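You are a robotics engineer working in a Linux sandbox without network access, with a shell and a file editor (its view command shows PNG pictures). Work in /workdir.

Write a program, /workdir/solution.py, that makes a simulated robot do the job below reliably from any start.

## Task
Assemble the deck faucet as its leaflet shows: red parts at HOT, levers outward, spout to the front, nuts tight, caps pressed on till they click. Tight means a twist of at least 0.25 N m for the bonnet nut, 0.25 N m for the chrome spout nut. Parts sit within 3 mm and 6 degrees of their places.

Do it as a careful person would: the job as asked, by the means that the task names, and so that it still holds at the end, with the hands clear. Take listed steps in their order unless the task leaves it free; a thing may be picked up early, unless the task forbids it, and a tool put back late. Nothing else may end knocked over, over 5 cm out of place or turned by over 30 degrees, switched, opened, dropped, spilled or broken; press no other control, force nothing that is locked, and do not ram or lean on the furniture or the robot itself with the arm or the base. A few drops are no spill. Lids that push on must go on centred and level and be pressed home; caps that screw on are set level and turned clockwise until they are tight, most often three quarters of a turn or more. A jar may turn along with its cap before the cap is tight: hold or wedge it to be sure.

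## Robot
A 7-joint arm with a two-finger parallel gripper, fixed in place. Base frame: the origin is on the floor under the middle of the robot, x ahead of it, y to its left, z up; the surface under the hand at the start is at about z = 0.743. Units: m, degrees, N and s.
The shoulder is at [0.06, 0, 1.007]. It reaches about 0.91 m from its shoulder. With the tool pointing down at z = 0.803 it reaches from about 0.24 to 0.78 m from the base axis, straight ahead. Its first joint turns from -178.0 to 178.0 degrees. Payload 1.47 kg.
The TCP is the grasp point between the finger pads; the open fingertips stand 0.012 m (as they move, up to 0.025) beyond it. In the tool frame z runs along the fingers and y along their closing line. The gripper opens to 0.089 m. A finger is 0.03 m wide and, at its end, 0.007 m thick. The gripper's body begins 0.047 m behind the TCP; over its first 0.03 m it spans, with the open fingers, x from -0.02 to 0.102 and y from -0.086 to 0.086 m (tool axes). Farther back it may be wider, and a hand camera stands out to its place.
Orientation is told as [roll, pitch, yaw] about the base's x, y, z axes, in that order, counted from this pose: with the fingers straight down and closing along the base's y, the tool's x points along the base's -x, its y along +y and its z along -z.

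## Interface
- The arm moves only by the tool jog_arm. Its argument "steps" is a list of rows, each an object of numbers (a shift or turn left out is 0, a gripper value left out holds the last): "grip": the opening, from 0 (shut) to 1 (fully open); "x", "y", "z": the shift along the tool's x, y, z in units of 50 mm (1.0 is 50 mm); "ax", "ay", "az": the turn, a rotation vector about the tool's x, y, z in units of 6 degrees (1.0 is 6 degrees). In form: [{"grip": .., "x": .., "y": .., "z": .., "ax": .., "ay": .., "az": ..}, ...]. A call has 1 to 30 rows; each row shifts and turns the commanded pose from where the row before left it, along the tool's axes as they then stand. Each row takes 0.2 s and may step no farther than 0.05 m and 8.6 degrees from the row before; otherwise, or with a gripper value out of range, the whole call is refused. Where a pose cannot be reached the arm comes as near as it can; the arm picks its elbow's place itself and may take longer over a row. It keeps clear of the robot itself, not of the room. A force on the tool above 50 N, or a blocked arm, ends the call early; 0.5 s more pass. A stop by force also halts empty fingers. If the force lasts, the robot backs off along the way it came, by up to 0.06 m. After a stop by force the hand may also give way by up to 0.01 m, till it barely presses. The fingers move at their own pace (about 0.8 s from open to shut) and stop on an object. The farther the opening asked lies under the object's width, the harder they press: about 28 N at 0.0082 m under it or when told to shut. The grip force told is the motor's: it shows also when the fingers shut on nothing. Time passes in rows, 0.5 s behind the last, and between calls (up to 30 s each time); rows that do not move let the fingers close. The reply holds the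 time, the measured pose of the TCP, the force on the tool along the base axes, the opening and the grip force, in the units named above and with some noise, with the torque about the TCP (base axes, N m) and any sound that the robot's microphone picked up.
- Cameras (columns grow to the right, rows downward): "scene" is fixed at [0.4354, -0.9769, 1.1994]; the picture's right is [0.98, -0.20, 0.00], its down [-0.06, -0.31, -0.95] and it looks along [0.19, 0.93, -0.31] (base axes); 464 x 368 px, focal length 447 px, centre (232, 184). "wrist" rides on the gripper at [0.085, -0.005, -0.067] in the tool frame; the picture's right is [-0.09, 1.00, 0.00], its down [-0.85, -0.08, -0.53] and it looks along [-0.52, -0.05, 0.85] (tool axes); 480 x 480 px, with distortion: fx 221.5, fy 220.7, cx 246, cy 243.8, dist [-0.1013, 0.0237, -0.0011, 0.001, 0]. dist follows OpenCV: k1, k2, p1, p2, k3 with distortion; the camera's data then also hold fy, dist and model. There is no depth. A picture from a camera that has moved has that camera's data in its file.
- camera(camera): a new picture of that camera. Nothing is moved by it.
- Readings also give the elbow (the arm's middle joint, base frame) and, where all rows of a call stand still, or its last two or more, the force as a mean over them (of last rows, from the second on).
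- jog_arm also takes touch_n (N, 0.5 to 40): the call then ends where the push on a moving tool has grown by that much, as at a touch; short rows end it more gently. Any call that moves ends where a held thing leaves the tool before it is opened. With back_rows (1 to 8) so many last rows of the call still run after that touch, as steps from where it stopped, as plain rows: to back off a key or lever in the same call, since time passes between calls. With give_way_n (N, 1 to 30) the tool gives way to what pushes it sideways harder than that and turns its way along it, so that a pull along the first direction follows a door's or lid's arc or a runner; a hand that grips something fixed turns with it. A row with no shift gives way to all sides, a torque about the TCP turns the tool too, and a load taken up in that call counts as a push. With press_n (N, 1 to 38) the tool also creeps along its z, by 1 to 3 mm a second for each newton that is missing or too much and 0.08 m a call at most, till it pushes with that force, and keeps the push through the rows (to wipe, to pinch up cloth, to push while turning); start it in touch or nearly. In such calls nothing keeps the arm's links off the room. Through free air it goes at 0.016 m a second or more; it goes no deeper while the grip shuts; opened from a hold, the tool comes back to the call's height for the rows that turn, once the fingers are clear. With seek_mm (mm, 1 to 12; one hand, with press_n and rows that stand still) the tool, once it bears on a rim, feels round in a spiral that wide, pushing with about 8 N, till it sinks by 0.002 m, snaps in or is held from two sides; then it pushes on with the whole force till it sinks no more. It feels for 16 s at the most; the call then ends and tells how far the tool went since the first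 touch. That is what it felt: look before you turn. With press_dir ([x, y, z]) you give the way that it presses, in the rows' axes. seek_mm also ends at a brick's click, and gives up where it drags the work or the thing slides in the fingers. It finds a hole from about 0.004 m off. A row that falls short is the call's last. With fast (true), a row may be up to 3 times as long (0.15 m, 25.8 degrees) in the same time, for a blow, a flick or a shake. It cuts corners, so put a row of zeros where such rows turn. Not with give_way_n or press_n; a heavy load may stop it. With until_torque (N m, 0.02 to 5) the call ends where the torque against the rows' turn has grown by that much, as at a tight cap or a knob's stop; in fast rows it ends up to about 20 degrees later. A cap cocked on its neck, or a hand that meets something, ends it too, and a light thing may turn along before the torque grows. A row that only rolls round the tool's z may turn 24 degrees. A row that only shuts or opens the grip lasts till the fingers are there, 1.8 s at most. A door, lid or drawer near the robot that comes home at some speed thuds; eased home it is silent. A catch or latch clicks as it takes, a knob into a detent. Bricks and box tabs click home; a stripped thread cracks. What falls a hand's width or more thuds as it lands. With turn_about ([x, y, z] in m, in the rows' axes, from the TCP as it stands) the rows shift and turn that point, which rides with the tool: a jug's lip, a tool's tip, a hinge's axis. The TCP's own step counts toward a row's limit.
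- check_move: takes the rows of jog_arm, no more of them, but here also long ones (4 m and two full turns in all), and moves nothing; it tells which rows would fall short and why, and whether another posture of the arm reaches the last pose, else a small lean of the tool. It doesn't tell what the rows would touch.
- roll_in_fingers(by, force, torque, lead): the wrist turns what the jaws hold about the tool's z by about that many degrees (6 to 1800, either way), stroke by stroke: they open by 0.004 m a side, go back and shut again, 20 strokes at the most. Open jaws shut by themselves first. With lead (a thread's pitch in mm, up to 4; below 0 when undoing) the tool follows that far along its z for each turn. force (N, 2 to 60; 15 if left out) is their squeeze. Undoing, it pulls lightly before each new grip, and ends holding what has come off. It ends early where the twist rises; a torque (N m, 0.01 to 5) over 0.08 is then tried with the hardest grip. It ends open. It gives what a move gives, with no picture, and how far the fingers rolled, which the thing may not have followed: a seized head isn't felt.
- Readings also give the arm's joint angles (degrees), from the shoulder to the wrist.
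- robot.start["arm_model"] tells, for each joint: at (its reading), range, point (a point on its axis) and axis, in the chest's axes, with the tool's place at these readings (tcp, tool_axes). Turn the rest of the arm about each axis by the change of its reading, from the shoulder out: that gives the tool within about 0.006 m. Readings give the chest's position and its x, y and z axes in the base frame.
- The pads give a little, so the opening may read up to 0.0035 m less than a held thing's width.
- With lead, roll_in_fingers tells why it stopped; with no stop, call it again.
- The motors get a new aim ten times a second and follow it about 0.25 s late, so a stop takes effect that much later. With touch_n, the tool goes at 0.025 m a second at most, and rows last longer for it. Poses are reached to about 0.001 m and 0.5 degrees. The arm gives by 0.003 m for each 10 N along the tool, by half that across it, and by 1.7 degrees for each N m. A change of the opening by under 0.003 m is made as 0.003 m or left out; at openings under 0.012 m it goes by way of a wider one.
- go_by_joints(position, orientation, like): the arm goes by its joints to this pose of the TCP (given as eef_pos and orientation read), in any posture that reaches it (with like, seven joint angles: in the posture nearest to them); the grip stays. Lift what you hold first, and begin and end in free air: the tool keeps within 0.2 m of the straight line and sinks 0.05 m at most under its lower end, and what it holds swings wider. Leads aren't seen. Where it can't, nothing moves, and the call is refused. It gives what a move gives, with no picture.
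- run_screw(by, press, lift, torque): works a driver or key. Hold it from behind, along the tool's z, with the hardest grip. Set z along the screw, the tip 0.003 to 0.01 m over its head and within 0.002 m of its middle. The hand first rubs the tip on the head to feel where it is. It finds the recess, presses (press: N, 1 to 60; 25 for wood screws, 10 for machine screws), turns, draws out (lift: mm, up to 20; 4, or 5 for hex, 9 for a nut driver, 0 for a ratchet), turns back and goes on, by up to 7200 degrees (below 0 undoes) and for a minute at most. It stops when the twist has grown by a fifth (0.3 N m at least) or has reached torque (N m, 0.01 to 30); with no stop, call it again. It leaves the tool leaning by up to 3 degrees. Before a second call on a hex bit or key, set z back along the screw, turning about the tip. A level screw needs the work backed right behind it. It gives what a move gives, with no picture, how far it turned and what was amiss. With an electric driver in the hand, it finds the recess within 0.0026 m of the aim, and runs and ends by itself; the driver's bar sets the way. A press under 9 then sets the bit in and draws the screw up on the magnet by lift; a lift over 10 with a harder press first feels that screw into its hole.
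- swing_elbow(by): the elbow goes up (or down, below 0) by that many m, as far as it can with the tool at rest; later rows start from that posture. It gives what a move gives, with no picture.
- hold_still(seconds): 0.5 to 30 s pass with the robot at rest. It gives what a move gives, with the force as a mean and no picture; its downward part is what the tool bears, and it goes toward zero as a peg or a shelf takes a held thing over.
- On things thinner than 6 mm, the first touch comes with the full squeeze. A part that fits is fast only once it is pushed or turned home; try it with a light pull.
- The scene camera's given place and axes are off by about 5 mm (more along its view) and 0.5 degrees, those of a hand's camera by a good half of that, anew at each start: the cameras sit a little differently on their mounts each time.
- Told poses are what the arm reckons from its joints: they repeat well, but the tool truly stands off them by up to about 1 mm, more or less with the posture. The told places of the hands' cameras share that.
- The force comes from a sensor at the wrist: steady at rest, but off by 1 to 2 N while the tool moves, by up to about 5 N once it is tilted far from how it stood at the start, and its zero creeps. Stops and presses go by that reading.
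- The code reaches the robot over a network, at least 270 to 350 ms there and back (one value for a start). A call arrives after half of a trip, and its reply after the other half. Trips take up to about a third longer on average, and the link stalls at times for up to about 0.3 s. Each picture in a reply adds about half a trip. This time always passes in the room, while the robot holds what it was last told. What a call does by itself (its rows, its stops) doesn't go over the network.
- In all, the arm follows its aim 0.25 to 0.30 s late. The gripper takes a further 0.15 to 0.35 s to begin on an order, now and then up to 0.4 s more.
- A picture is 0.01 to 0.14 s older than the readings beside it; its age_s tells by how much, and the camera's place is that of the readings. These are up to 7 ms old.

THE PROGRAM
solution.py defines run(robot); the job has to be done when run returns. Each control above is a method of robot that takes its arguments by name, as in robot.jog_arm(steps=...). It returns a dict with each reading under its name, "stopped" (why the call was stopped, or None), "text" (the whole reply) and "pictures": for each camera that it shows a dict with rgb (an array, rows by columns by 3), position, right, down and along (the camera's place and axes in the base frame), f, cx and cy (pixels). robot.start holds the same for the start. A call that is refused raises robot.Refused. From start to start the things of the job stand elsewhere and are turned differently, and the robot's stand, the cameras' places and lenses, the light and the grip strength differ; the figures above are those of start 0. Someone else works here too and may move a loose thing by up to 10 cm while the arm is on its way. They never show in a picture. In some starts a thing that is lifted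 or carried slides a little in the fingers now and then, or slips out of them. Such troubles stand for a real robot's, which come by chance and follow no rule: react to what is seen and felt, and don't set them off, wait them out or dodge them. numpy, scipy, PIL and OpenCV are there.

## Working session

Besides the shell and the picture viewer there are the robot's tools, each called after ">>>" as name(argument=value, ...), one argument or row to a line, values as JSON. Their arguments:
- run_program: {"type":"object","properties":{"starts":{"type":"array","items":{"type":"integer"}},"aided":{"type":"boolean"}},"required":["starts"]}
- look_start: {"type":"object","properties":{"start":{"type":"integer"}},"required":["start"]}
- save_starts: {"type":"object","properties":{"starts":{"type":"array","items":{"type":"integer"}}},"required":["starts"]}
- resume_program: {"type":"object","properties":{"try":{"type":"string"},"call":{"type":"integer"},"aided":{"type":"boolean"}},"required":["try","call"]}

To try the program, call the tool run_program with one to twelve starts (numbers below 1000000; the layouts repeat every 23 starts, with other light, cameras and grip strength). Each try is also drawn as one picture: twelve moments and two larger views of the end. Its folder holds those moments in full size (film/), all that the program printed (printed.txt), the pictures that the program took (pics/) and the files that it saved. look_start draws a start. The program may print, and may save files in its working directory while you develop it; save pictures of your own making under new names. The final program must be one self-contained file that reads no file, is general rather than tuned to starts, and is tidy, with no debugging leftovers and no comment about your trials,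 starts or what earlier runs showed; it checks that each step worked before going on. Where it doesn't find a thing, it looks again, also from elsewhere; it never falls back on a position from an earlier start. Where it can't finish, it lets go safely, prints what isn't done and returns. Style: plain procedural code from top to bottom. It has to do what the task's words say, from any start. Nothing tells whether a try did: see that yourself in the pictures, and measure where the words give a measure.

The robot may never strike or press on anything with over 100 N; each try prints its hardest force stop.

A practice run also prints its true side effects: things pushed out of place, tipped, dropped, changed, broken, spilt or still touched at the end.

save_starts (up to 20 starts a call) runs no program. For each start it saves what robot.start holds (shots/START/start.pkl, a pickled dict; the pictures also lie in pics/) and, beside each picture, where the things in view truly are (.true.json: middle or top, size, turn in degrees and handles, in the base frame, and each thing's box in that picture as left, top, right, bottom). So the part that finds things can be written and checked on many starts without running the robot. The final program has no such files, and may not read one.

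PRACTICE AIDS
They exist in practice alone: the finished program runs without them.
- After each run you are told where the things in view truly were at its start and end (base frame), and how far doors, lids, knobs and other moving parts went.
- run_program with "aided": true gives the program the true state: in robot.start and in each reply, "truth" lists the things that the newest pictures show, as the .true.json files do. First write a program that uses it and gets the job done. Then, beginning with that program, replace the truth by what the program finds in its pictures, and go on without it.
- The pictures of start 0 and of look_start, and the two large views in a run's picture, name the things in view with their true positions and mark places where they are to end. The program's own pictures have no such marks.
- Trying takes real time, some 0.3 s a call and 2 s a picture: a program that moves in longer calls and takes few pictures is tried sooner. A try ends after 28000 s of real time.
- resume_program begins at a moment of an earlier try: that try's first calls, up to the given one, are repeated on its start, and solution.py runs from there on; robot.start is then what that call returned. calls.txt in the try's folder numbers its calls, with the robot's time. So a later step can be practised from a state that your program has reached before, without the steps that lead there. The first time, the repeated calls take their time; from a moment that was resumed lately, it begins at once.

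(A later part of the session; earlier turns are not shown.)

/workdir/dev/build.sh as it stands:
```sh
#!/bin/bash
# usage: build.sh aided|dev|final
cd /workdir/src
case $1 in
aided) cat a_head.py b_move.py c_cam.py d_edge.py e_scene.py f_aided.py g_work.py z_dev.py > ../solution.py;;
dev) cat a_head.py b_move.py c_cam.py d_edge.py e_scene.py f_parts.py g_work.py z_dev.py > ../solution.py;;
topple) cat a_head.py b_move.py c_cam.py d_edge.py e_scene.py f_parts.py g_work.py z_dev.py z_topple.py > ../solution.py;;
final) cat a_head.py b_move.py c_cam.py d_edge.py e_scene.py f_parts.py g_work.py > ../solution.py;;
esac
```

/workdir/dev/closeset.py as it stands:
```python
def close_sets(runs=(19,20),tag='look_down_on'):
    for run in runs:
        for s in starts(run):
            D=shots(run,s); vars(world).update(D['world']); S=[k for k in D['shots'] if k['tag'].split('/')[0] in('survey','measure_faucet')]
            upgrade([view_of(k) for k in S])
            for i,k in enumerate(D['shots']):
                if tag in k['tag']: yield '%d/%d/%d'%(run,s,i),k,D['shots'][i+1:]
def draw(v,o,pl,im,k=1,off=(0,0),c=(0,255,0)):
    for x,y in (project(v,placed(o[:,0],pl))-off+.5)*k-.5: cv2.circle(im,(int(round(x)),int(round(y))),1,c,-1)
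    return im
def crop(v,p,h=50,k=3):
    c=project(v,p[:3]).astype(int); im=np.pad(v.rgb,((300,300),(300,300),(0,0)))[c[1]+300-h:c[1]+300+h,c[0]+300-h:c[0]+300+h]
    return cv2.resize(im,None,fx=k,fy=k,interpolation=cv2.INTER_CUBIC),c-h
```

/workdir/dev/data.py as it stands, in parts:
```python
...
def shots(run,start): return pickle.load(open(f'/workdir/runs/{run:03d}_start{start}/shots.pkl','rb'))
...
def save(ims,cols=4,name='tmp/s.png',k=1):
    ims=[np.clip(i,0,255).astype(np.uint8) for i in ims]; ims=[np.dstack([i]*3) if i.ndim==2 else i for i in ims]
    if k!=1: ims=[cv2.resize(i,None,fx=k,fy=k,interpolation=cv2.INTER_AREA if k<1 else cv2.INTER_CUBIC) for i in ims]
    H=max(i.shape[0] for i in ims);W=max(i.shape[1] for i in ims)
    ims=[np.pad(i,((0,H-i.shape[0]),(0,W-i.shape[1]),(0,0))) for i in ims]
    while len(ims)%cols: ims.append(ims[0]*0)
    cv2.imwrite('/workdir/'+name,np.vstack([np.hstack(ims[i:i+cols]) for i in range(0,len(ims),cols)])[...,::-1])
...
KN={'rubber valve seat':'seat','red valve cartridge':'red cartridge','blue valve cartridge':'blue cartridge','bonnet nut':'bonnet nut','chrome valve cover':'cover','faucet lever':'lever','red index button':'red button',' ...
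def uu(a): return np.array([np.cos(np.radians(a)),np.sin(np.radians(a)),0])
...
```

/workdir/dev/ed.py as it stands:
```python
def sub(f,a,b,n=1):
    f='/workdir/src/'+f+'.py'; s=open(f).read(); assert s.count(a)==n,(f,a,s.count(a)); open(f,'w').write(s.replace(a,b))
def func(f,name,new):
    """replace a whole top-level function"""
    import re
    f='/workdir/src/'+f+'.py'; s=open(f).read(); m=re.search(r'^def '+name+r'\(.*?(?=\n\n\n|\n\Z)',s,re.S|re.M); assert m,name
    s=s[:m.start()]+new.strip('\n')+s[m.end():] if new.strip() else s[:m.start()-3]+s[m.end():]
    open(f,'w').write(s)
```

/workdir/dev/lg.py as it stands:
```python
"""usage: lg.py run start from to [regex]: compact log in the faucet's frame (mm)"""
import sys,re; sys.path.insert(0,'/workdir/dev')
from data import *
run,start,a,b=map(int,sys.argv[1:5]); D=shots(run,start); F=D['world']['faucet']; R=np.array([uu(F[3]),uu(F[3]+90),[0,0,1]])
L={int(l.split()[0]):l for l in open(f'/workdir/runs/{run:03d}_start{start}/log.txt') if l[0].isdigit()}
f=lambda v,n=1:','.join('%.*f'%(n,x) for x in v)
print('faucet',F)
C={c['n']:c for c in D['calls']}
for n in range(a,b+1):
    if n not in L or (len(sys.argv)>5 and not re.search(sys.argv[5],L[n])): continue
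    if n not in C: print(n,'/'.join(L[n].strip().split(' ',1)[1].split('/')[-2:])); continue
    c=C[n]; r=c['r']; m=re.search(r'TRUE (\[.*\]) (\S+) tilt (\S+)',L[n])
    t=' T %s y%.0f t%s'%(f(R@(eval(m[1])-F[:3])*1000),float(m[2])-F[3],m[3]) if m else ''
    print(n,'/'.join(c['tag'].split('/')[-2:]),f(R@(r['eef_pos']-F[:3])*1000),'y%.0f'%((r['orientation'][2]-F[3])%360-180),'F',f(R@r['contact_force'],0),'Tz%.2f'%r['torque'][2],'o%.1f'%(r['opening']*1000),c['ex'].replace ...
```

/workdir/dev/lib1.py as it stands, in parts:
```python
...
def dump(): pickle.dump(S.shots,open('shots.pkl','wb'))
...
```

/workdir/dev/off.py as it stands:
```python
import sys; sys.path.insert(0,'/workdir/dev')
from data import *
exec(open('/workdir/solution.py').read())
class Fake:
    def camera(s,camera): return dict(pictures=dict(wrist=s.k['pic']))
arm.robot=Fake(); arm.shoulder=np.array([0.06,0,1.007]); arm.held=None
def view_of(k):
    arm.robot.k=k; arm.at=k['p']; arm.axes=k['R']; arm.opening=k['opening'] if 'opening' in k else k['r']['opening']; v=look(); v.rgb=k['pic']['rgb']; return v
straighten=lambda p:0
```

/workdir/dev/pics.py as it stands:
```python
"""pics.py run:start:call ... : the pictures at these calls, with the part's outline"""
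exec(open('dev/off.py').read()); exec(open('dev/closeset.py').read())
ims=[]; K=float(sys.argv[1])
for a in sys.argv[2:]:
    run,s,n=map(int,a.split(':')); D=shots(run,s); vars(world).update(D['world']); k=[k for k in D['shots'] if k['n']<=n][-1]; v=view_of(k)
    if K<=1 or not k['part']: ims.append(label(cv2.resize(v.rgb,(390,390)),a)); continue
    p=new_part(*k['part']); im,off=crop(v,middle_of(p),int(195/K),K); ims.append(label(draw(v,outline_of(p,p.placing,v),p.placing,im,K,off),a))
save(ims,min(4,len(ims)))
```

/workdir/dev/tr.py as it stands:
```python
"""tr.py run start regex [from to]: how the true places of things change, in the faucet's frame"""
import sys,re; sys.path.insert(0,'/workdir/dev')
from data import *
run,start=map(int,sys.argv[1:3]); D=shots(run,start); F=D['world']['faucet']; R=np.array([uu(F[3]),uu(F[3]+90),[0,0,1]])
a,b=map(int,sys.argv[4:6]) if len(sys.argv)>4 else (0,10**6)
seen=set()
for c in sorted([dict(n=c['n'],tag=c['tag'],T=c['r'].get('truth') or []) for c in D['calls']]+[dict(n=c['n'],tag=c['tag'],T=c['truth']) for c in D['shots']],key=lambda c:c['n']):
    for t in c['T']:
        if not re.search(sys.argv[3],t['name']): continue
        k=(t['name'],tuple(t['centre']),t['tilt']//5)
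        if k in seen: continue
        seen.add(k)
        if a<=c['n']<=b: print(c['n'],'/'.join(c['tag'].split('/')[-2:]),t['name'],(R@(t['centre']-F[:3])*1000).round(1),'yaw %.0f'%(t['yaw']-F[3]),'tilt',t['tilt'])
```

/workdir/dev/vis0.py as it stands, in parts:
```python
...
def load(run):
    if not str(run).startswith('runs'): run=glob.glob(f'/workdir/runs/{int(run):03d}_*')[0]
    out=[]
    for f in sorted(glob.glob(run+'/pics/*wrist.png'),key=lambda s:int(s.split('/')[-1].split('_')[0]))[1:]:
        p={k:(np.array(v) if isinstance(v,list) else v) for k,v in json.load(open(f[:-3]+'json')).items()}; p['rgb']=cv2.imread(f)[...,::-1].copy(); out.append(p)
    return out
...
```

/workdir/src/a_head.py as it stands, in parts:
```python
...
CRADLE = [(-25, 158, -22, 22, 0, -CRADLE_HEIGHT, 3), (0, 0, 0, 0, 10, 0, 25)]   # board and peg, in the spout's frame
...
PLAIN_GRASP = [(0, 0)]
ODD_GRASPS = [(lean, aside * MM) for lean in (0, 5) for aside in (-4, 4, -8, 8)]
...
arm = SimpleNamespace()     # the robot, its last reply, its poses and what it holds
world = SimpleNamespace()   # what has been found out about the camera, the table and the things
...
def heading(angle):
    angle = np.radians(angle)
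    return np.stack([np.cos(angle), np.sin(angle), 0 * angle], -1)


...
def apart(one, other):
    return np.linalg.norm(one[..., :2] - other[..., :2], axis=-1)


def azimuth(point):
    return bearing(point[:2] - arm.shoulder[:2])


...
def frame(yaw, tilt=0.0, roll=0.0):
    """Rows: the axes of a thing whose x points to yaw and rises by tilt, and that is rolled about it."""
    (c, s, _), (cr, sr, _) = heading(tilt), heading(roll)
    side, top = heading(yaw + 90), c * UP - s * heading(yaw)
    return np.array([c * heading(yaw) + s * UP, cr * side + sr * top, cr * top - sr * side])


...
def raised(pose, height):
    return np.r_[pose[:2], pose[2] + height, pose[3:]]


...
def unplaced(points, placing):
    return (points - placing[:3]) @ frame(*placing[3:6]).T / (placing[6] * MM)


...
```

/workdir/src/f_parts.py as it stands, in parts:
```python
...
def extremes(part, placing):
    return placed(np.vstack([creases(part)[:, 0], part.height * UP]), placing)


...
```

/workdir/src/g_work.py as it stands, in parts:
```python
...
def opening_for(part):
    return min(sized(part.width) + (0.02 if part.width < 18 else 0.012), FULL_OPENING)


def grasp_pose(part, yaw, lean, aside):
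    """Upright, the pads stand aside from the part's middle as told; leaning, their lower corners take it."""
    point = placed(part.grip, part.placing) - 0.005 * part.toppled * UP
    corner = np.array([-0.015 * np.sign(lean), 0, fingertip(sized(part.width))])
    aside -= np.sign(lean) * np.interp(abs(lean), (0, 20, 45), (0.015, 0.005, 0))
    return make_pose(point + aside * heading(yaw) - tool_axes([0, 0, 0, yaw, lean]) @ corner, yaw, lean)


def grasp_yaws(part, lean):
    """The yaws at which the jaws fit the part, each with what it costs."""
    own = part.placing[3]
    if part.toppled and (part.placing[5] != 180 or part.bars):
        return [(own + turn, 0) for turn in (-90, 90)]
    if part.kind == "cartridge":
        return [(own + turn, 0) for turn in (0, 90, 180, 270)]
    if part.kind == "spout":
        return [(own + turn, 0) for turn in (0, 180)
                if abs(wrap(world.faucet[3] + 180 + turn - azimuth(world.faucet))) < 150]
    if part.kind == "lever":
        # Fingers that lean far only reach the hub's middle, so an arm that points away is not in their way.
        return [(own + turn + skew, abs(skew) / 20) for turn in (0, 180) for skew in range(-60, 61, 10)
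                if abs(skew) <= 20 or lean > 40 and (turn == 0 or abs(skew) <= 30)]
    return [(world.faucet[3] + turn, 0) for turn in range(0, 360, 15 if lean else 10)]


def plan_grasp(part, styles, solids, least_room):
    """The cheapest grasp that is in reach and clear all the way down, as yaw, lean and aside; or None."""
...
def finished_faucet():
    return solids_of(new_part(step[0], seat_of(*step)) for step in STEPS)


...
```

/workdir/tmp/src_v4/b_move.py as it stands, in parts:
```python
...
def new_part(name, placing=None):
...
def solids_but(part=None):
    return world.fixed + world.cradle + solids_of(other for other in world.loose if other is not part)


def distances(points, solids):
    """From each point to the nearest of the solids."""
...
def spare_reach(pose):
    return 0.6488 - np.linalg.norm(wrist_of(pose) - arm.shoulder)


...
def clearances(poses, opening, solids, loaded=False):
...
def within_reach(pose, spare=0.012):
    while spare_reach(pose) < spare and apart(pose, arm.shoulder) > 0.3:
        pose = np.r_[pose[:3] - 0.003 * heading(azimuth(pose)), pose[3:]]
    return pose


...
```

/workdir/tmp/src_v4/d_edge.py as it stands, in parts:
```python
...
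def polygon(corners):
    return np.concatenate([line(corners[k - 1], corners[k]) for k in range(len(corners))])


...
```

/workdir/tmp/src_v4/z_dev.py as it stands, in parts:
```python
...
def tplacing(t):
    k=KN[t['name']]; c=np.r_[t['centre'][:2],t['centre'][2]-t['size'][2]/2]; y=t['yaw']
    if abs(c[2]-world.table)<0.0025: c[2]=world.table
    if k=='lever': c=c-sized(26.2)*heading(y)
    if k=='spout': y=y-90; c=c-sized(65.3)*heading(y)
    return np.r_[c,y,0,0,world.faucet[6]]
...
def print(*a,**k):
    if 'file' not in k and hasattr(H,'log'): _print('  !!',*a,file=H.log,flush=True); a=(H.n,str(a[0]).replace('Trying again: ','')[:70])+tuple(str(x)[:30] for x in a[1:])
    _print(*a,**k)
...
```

```bash
cd /workdir && python dev/tr.py 30 45 'red valve'; python dev/lg.py 30 45 262 270; python dev/tr.py 30 42 'spout nut|leaflet|valve cover'; python dev/pics.py 1 30:42:123 30:42:8 30:45:276 30:45:284
```

```text
1 survey/straighten red valve cartridge [   0.7 -163.5  -34.3] yaw -93 tilt 0
90 close_on/set_grip red valve cartridge [   0.6 -162.5  -34.3] yaw -89 tilt 1
91 take/move red valve cartridge [ -19.8 -230.8  -50.3] yaw 18 tilt 105
92 back_off red valve cartridge [ -14.6 -233.3  -50.3] yaw 103 tilt 106
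118 take/move red valve cartridge [ -14.6 -233.3  -20.3] yaw 102 tilt 106
119 set_aside/travel red valve cartridge [ -55.1 -250.3  -35.3] yaw 101 tilt 106
120 set_aside/feel_towards red valve cartridge [ -54.1 -250.2  -50.3] yaw 101 tilt 106
121 let_go/set_grip red valve cartridge [ -55.1 -250.3  -51.3] yaw 96 tilt 106
243 close_on/set_grip red valve cartridge [ -54.1 -250.2  -51.3] yaw 96 tilt 106
244 take/move red valve cartridge [ -54.2 -249.2  -19.3] yaw 96 tilt 106
245 stand_up/travel red valve cartridge [-224.8 -179.6  -39.3] yaw 170 tilt 109
246 stand_up/feel_towards red valve cartridge [-224.8 -179.6  -50.3] yaw 174 tilt 106
248 stand_up/set_grip red valve cartridge [-224.8 -179.6  -51.3] yaw 175 tilt 106
251 fetch/stand_up red valve cartridge [-233.5 -173.4   -9.3] yaw -44 tilt 11
252 stand_up/feel_towards red valve cartridge [-232.5 -173.3  -31.3] yaw -44 tilt 11
253 stand_up/move red valve cartridge [-232.5 -173.3  -30.3] yaw -44 tilt 11
254 stand_up/set_grip red valve cartridge [-236.7 -170.7  -34.3] yaw -44 tilt 0
267 take/move red valve cartridge [-236.7 -170.7   -1.3] yaw -43 tilt 1
268 set_on/travel red valve cartridge [-43.1 -45.2 -50.3] yaw 107 tilt 105
269 back_off red valve cartridge [-33.9 -57.3 -50.3] yaw -17 tilt 105
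faucet [ 0.6503 -0.1463  0.7973 -5.61    0.      0.      0.9922]
262 take/travel -236.4,-171.0,29.6 y-43 F 0,-0,-1 Tz-0.01 o29.6  T -236.7,-170.7,-34.3 y-44 t0
263 take/confirm picture 76
264 take/move -236.5,-171.3,21.5 y-43 F 1,-0,-1 Tz-0.01 o29.6  T -236.7,-170.7,-34.3 y-44 t0
265 take/feel_towards -236.2,-171.6,-2.9 y-43 F 0,-0,-1 Tz-0.01 o29.6  T -236.7,-170.7,-34.3 y-44 t0
266 close_on/set_grip -236.1,-171.7,-2.8 y-43 F 0,-0,-1 Tz-0.01 o8.8  T -236.7,-170.7,-34.3 y-43 t0
267 take/move -236.2,-170.9,29.7 y-43 F 0,-0,-2 Tz-0.02 o8.8  T -236.7,-170.7,-1.3 y-43 t1
268 set_on/travel -31.7,30.0,137.1 y-8 F 0,-0,-2 Tz-0.01 o0.0 heard: thud | row 15: the held thing left the tool T -43.1,-45.2,-50.3 y107 t105
269 back_off -32.1,30.1,169.6 y-8 F 0,-0,-1 Tz0.00 o0.0 
270 look_from/travel -247.4,-371.0,299.2 y-52 F 0,-1,-2 Tz0.00 o88.8 
1 survey/straighten chrome valve cover [ 88.2 206.4 -43.7] yaw -92 tilt 0
1 survey/straighten chrome valve cover [ 171.7 -240.   -43.7] yaw -115 tilt 0
1 survey/straighten chrome spout nut [177.8 254.1 -54.7] yaw -111 tilt 0
32 measure_faucet/look_from faucet leaflet [235.6  20.5  62.3] yaw -92 tilt 0
```

View /workdir/tmp/s.png

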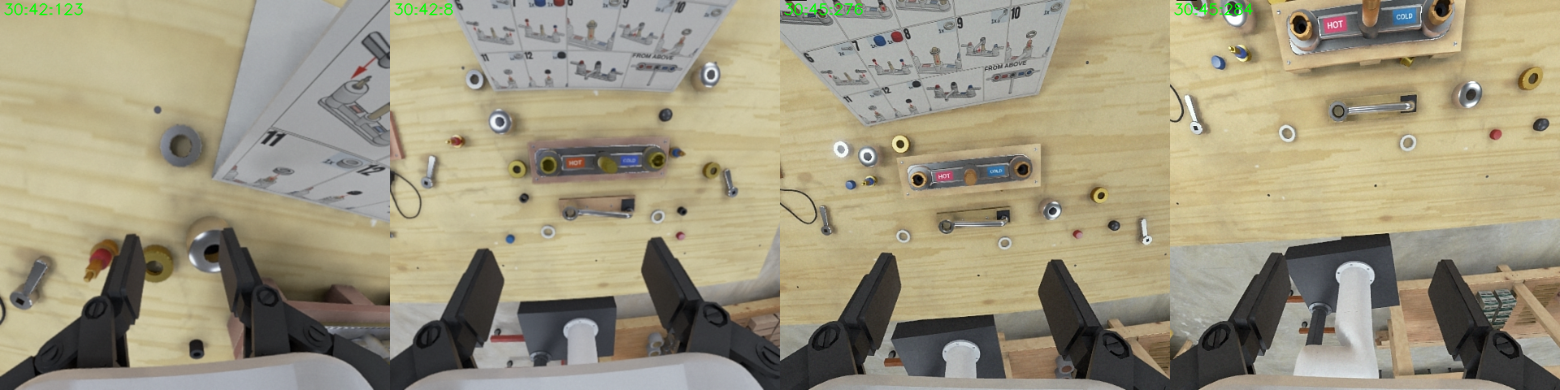

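View /workdir/runs/030_start45/film.png

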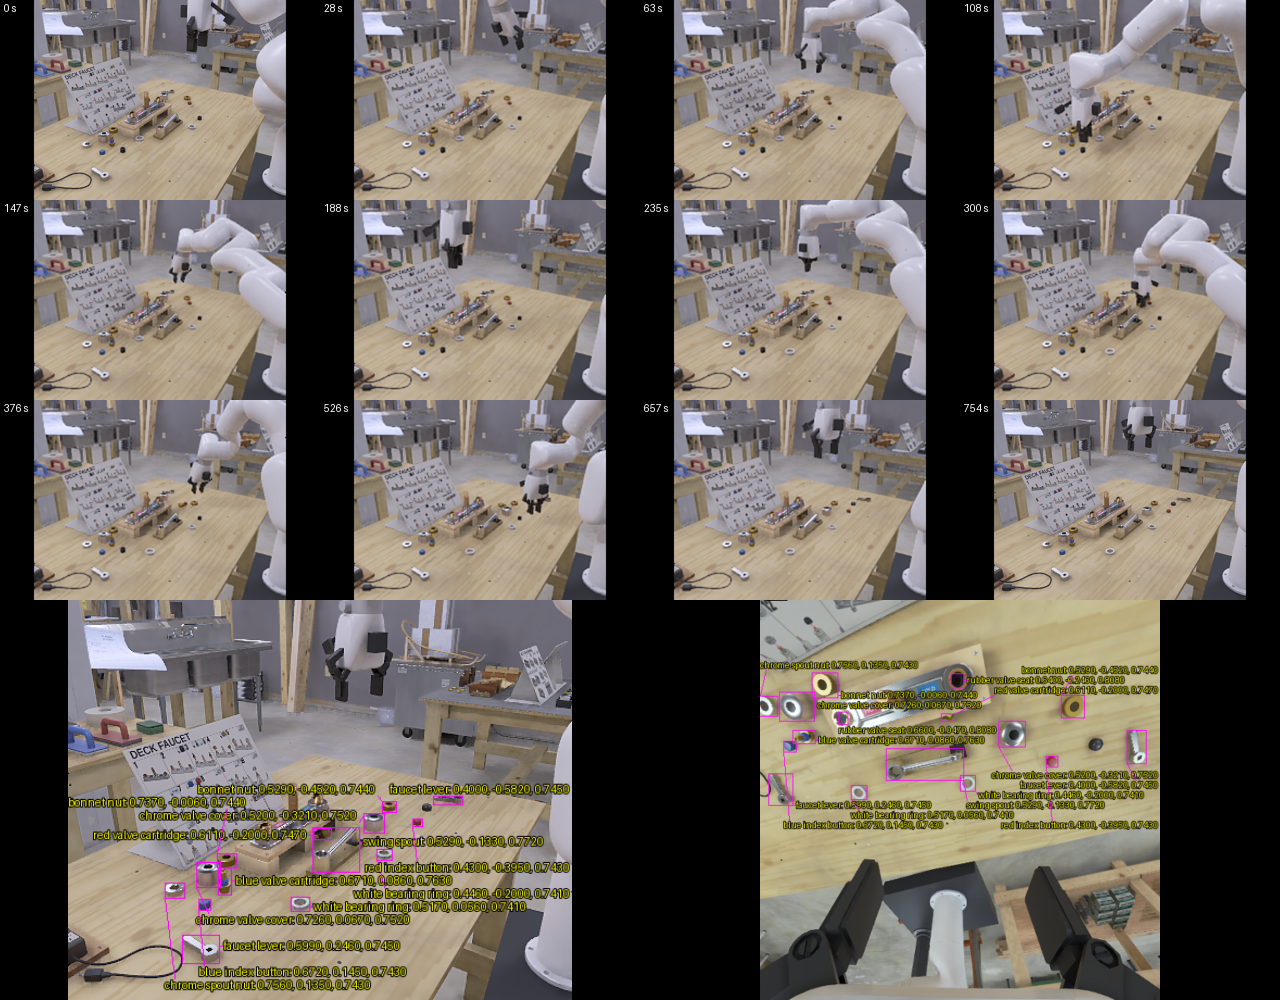

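```bash
cd /workdir && cat > dev/slips.py <<'E'
import sys,re; sys.path.insert(0,'/workdir/dev')
from data import *
nrun=0
for p in sorted(glob.glob('runs/%s_start*'%sys.argv[1])):
    run,s=int(p[5:8]),int(p.split('start')[1])
    try: D=shots(run,s); F=D['world']['faucet']; C=D['calls']; F[6]
    except Exception: continue
    R=np.array([uu(F[3]),uu(F[3]+90),[0,0,1]]); nrun+=1
    A=sorted([(c['n'],c['r'].get('truth') or []) for c in C]+[(c['n'],c['truth']) for c in D['shots']],key=lambda c:c[0])
    for c in C:
        if 'left the tool' in c['ex'] and c.get('part'):
            nm=c['part'][0]; old={tuple(t['centre']) for n,T in A if n<c['n'] for t in T}
            new=[t for n,T in A if c['n']<=n<=c['n']+8 for t in T if KN.get(t['name'])==nm and tuple(t['centre']) not in old]
            at=R@(c['r']['eef_pos']-F[:3])*1000
            print(run,s,c['n'],nm,'hand',at.round(),'->',new and ((R@(new[-1]['centre']-F[:3])*1000).round(),new[-1]['tilt']))
print(nrun)
E
python dev/slips.py '0*'
```

```text
22 5 424 bonnet nut hand [  -9. -131.  134.] -> (array([  -8., -188.,  -53.]), 180)
22 5 677 bonnet nut hand [ -96. -306.  -13.] -> (array([ -65., -242.,  -53.]), 0)
23 22 118 cover hand [  87. -285.   11.] -> (array([  81., -289.,  -45.]), 0)
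23 22 215 red cartridge hand [-123. -219.   42.] -> (array([-155., -256.,  -34.]), 0)
23 5 208 seat hand [-101. -168.   21.] -> (array([-152., -191.,  -52.]), 0)
28 30 118 seat hand [-19. 130.  90.] -> (array([-71., 202., -52.]), 90)
28 30 271 cover hand [ 48. 185.  76.] -> (array([ 54., 193., -46.]), 0)
28 30 423 ring hand [  0.   1. 153.] -> (array([-2511.,   993.,  -784.]), 90)
28 34 316 cover hand [ -17. -155.  130.] -> (array([  11., -200.,  -44.]), 0)
29 38 80 cover hand [ 30. 231.   2.] -> (array([ 61., 182., -45.]), 0)
29 38 455 ring hand [-12.   9. 155.] -> (array([ 55.,  59., -57.]), 0)
30 43 279 lever hand [-98. 385.  -7.] -> (array([-72., 383., -52.]), 0)
30 45 91 red cartridge hand [   1. -179.   30.] -> (array([ -15., -233.,  -50.]), 106)
30 45 134 bonnet nut hand [-140. -275.   -9.] -> (array([ -91., -316.,  -53.]), 0)
30 45 268 red cartridge hand [-32.  30. 137.] -> (array([-34., -57., -50.]), 105)
30 49 158 cover hand [  62. -292.   10.] -> (array([ 137., -273.,  -43.]), 0)
30 49 319 bonnet nut hand [ -30. -326.   -8.] -> (array([ -31., -334.,  -53.]), 0)
30 49 464 blue button hand [-130. -137.   38.] -> (array([-122., -119.,  -54.]), 180)
38
```

```bash
cd /workdir && cat > tmp/v.py <<'E'
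exec(open('dev/off.py').read())
D=shots(30,42); vars(world).update(D['world']); arm.shoulder=D['arm']['shoulder']
p=[p for p in world.loose if p.name=='spout nut'][0]; F=world.faucet
print('leaflet',frame(F[3])@(world.fixed[4][0][:3]-F[:3]),world.fixed[4][0][3:]-F[3:]*[1,0,0,0],'nut in leaflet',unplaced(p.placing[:3],world.fixed[4][0]))
for nm,S in (('all',solids_but(p)),('bare',world.fixed+world.cradle),('finished',world.fixed+world.cradle+finished_faucet())):
    g=plan_grasp(p,PLAIN_GRASP+ODD_GRASPS,S,-0.02); pose=grasp_pose(p,*g)
    print(nm,g,clearances([within_reach(raised(pose, z), 0.004) for z in (0, 0.015, 0.03, 0.06, 0.09, 0.12, 0.16)],opening_for(p),S),spare_reach(pose))
E
python tmp/v.py
```

```text
leaflet [ 0.1478  0.0235 -0.0607] [-1.8173  0.      0.      0.9023] nut in leaflet [ 24.57   257.1527   0.    ]
all (np.float64(344.55631584794435), 60, 0) [-0.0028 -0.0019  0.0015  0.0151  0.0289  0.0427  0.0612] 0.0692964629051459
bare (np.float64(329.55631584794435), 65, 0) [-0.0004  0.004   0.0103  0.0232  0.0366  0.0502  0.0685] 0.042928641146972035
finished (np.float64(329.55631584794435), 65, 0) [-0.0004  0.004   0.0103  0.0232  0.0366  0.0502  0.0685] 0.042928641146972035
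```

```bash
cd /workdir && cat > tmp/v.py <<'E'
exec(open('dev/off.py').read()); exec(open('dev/closeset.py').read())
D=shots(30,42); vars(world).update(D['world']); arm.shoulder=D['arm']['shoulder']
p=[p for p in world.loose if p.name=='spout nut'][0]; F=world.faucet; L=world.fixed[4][0]
k=[k for k in D['shots'] if k['n']<=123][-1]; v=view_of(k); im=cv2.resize(v.rgb,None,fx=2,fy=2)
draw(v,polygon([(0, -217, 0), (0, 217, 0), (143, 217, 274), (143, -217, 274)]),L,im,2)
draw(v,polygon([(0, 222, 0), (205, 222, 0), (205, -222, 0)]),L,im,2,c=(255,0,0))
save([im[:700]],1)
print('azimuth',azimuth(p.placing),'leaflet yaw',L[3])
for nm,S in (('bare',world.fixed+world.cradle),('all',solids_but(p))):
  print(nm)
  for lean in range(15,66,10):
    row=[]
    for yaw in range(-75,46,15):
        pose=grasp_pose(p,yaw,lean,0); row.append('%4.0f/%3.0f'%(1000*clearances([within_reach(raised(pose, z), 0.004) for z in (0, 0.015, 0.03, 0.06, 0.09, 0.12, 0.16)],opening_for(p),S).min(),1000*spare_reach(pose)))
    print(lean,*row)
E
python tmp/v.py
```

```text
azimuth 13.401877013802466 leaflet yaw -2.2609761886864987
bare
15   29/-81   19/-65   19/-50   -2/-37   -7/-28   -4/-22   -4/-20   -8/-23   -6/-29
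25   33/-85   15/-58   22/-33   -2/-12   -8/  4   -8/ 13   -8/ 16  -13/ 12  -15/  1
35   42/-90   16/-53   13/-18   -4/ 10   -7/ 31   -8/ 43   -8/ 46  -10/ 41  -15/ 27
45   51/-98   19/-51    8/ -9   -4/ 27   -7/ 51   -8/ 64   -8/ 67   -8/ 62  -15/ 47
55   52/-109   23/-53    6/ -3   -3/ 38   -4/ 65   -8/ 77   -8/ 78   -8/ 75  -13/ 61
65   52/-121   31/-59   10/ -2   -1/ 44   -2/ 73   -8/ 81  -18/ 77   -9/ 81  -17/ 69
all
15   -4/-81   -8/-65   -8/-50   -2/-37   -7/-28   -4/-22   -4/-20   -8/-23   -6/-29
25   -4/-85   -8/-58    2/-33   -2/-12   -8/  4   -8/ 13   -8/ 16  -13/ 12  -15/  1
35    1/-90   -8/-53   13/-18   -4/ 10   -7/ 31   -8/ 43   -8/ 46  -10/ 41  -15/ 27
45   -4/-98   -8/-51    8/ -9   -4/ 27   -7/ 51   -8/ 64   -8/ 67   -8/ 62  -15/ 47
55   -4/-109   -8/-53    4/ -3   -4/ 38   -4/ 65   -8/ 77   -8/ 78   -8/ 75  -13/ 61
65  -14/-121  -18/-59   -9/ -2  -13/ 44  -12/ 73   -8/ 81  -18/ 77  -18/ 81  -17/ 69
```

View /workdir/tmp/s.png

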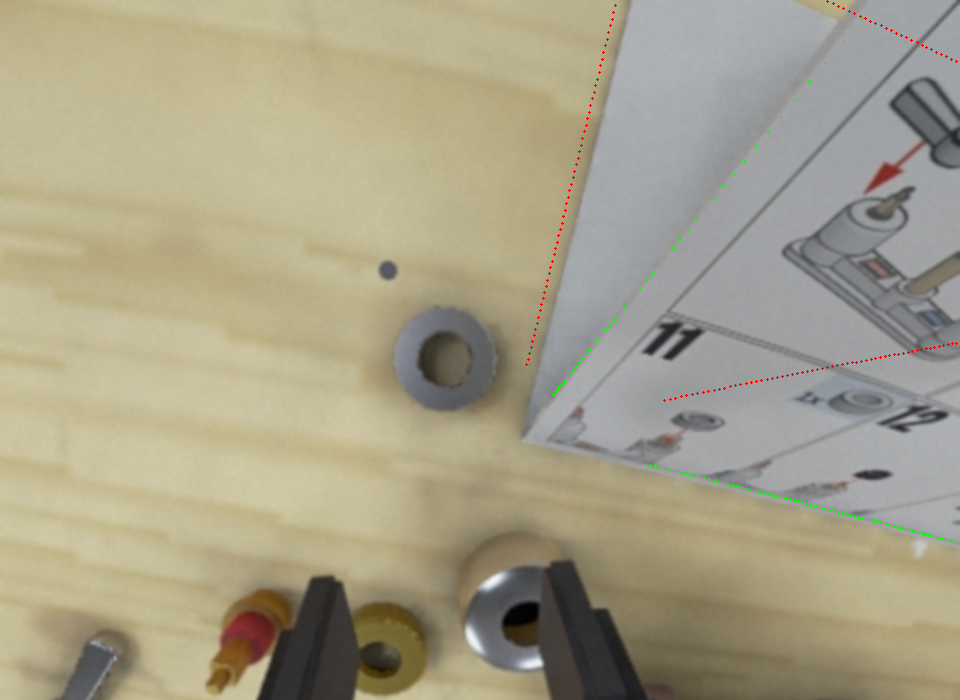

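```bash
cd /workdir && cat > tmp/e.py <<'E'
exec(open('dev/ed.py').read())
sub('g_work','range(0, 360, 15 if lean else 10)','range(0, 360, 5)')
E
python tmp/e.py; dev/build.sh dev; cat > dev/mklay.py <<'E'
exec(open('dev/off.py').read())
out={}
for p in sorted(glob.glob('runs/0[23][0-9]_start*')):
    run,s=int(p[5:8]),int(p.split('start')[1])
    if run<21 or run in (25,26,27): continue
    try: D=shots(run,s); D['world']['clutter']
    except Exception: continue
    W={k:v for k,v in D['world'].items() if k not in('loose','end')}; W['fixed']=W['fixed'][:7]; vars(world).update(W)
    P=[]
    for k in D['shots']:
        if 'take_stock' not in k['tag'] and 'survey' not in k['tag'] and 'search' not in k['tag']: break
        for t in k['truth']:
            if t['name'] in KN and not any(apart(q[1],tplacing(t))<0.005 for q in P): P.append((KN[t['name']],tplacing(t)))
        if k['part'] and k['part'][0]=='cap' and 'cap' not in [q[0] for q in P] and not any(apart(q[1],k['part'][1])<0.015 for q in P): P.append(k['part'])
    if len(P)==17: out[s]=(W,D['arm'],P)
pickle.dump(out,open('tmp/lay.pkl','wb')); print(sorted(out),sorted({s%23 for s in out}))
E
python dev/mklay.py; cat > dev/mc.py <<'E'
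import os; os.environ['OMP_NUM_THREADS']=os.environ['OPENBLAS_NUM_THREADS']='1'
exec(open('dev/off.py').read())
import multiprocessing as mp
L=pickle.load(open('tmp/lay.pkl','rb'))
def can(p):
    S=solids_but(p); return plan_grasp(p,PLAIN_GRASP,S,0.004) or plan_grasp(p,PLAIN_GRASP+ODD_GRASPS,S,-0.002)
def one(s):
    W,A,P=L[s]; vars(world).update(W); arm.shoulder=A['shoulder']; world.bad_grasps=[]; rng=np.random.default_rng(s); F=world.faucet
    world.loose=[new_part(n,p.copy()) for n,p in P]; world.cradle=[(p.placing.copy(),b) for p in world.loose if p.kind=='spout' for b in CRADLE]
    t=time.time(); hard=[p for p in world.loose if p.kind!='spout' and not plan_grasp(p,PLAIN_GRASP,solids_but(p)+finished_faucet(),0.006)]
    out=['%d hard %d cannot %s %.0fs'%(s,len(hard),[p.name for p in hard if not can(p)],time.time()-t)]; n=bad=0
    for p in hard:
        old=p.placing.copy()
        for _ in range(4):
            for _ in range(50):
                p.placing=old+np.r_[rng.uniform(.05,.1)*heading(rng.uniform(0,360)),rng.uniform(-15,15),0,0,0]
                if distances(extremes(p,p.placing),solids_but(p)+[(world.fixed[4][0],(0,205,-222,222,0,0,50))]).min()>0.004: break
            n+=1
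            if not can(p):
                bad+=1; out.append('%s r%.2f gap%.0f %s %s'%(p.name,apart(p.placing,arm.shoulder),1000*distances(extremes(p,p.placing),solids_but(p)).min(),(frame(F[3])@(p.placing[:3]-F[:3])*1000)[:2].round(),'free-ok' if plan_grasp(p,PLAIN_GRASP+ODD_GRASPS,world.fixed+world.cradle,-0.002) else ''))
        p.placing=old
    return ' | '.join(out),n,bad
R=mp.Pool(2).map(one,sorted({s%23:s for s in L}.values()),1)
for r in R: print(r[0])
print(sum(r[1] for r in R),sum(r[2] for r in R))
E
time python dev/mc.py
```

```text
[0, 1, 3, 5, 6, 22, 25, 27, 30, 31, 32, 33, 34, 35, 36, 37, 38, 39, 40, 41, 42, 43, 44, 45, 48, 49, 50] [0, 1, 2, 3, 4, 5, 6, 7, 8, 9, 10, 11, 12, 13, 14, 15, 16, 17, 18, 19, 20, 21, 22]
0 hard 4 cannot [] 3s | cover r0.89 gap72 [ 204. -293.]  | cover r0.93 gap63 [ 219. -336.]  | cover r0.94 gap62 [ 280. -233.]  | lever r0.90 gap142 [ 115. -447.] 
1 hard 8 cannot [] 8s | lever r0.90 gap206 [ 138. -431.] 
5 hard 8 cannot [] 15s | lever r0.90 gap150 [  82. -479.] 
6 hard 4 cannot [] 9s | cover r0.91 gap41 [ 248. -263.] 
30 hard 3 cannot [] 3s
31 hard 4 cannot [] 3s
32 hard 6 cannot [] 3s | cover r0.91 gap83 [ 219. -341.] 
33 hard 7 cannot [] 9s
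34 hard 4 cannot [] 3s | cover r0.92 gap115 [ 184. -343.]  | cover r0.92 gap112 [ 191. -339.]  | cover r0.93 gap113 [ 193. -340.] 
35 hard 8 cannot [] 4s | cover r0.90 gap69 [ 145. -383.]  | spout nut r0.88 gap16 [266. 194.] 
36 hard 4 cannot [] 3s | cover r0.87 gap24 [ 189. -305.] 
37 hard 6 cannot [] 8s | seat r0.72 gap5 [  24. -172.] free-ok | lever r0.89 gap140 [  38. -458.] 
38 hard 6 cannot [] 4s | cap r0.90 gap90 [241. 352.] 
39 hard 6 cannot [] 4s
40 hard 6 cannot [] 11s | cover r0.91 gap147 [ 208. -340.]  | cover r0.94 gap91 [ 259. -285.] 
41 hard 8 cannot [] 22s
42 hard 5 cannot [] 4s | cover r0.89 gap126 [ 192. -326.]  | cover r0.90 gap110 [ 209. -313.] 
43 hard 3 cannot [] 2s
44 hard 6 cannot [] 9s
45 hard 6 cannot [] 4s | lever r0.89 gap92 [ 148. -399.]  | lever r0.93 gap150 [ 141. -470.]  | lever r0.92 gap124 [ 157. -431.]  | cap r0.89 gap77 [ 205. -285.] 
48 hard 9 cannot [] 12s | ring r0.87 gap123 [-239.  206.]  | blue button r0.85 gap138 [-101.  403.]  | blue button r0.86 gap147 [-124.  390.] 
49 hard 6 cannot [] 5s | cover r0.92 gap70 [ 261. -267.]  | cover r0.89 gap74 [ 231. -272.]  | lever r0.89 gap130 [ 154. -403.] 
50 hard 7 cannot [] 10s
536 31
real	3m16.901s
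user	6m18.938s
sys	0m0.089s
```

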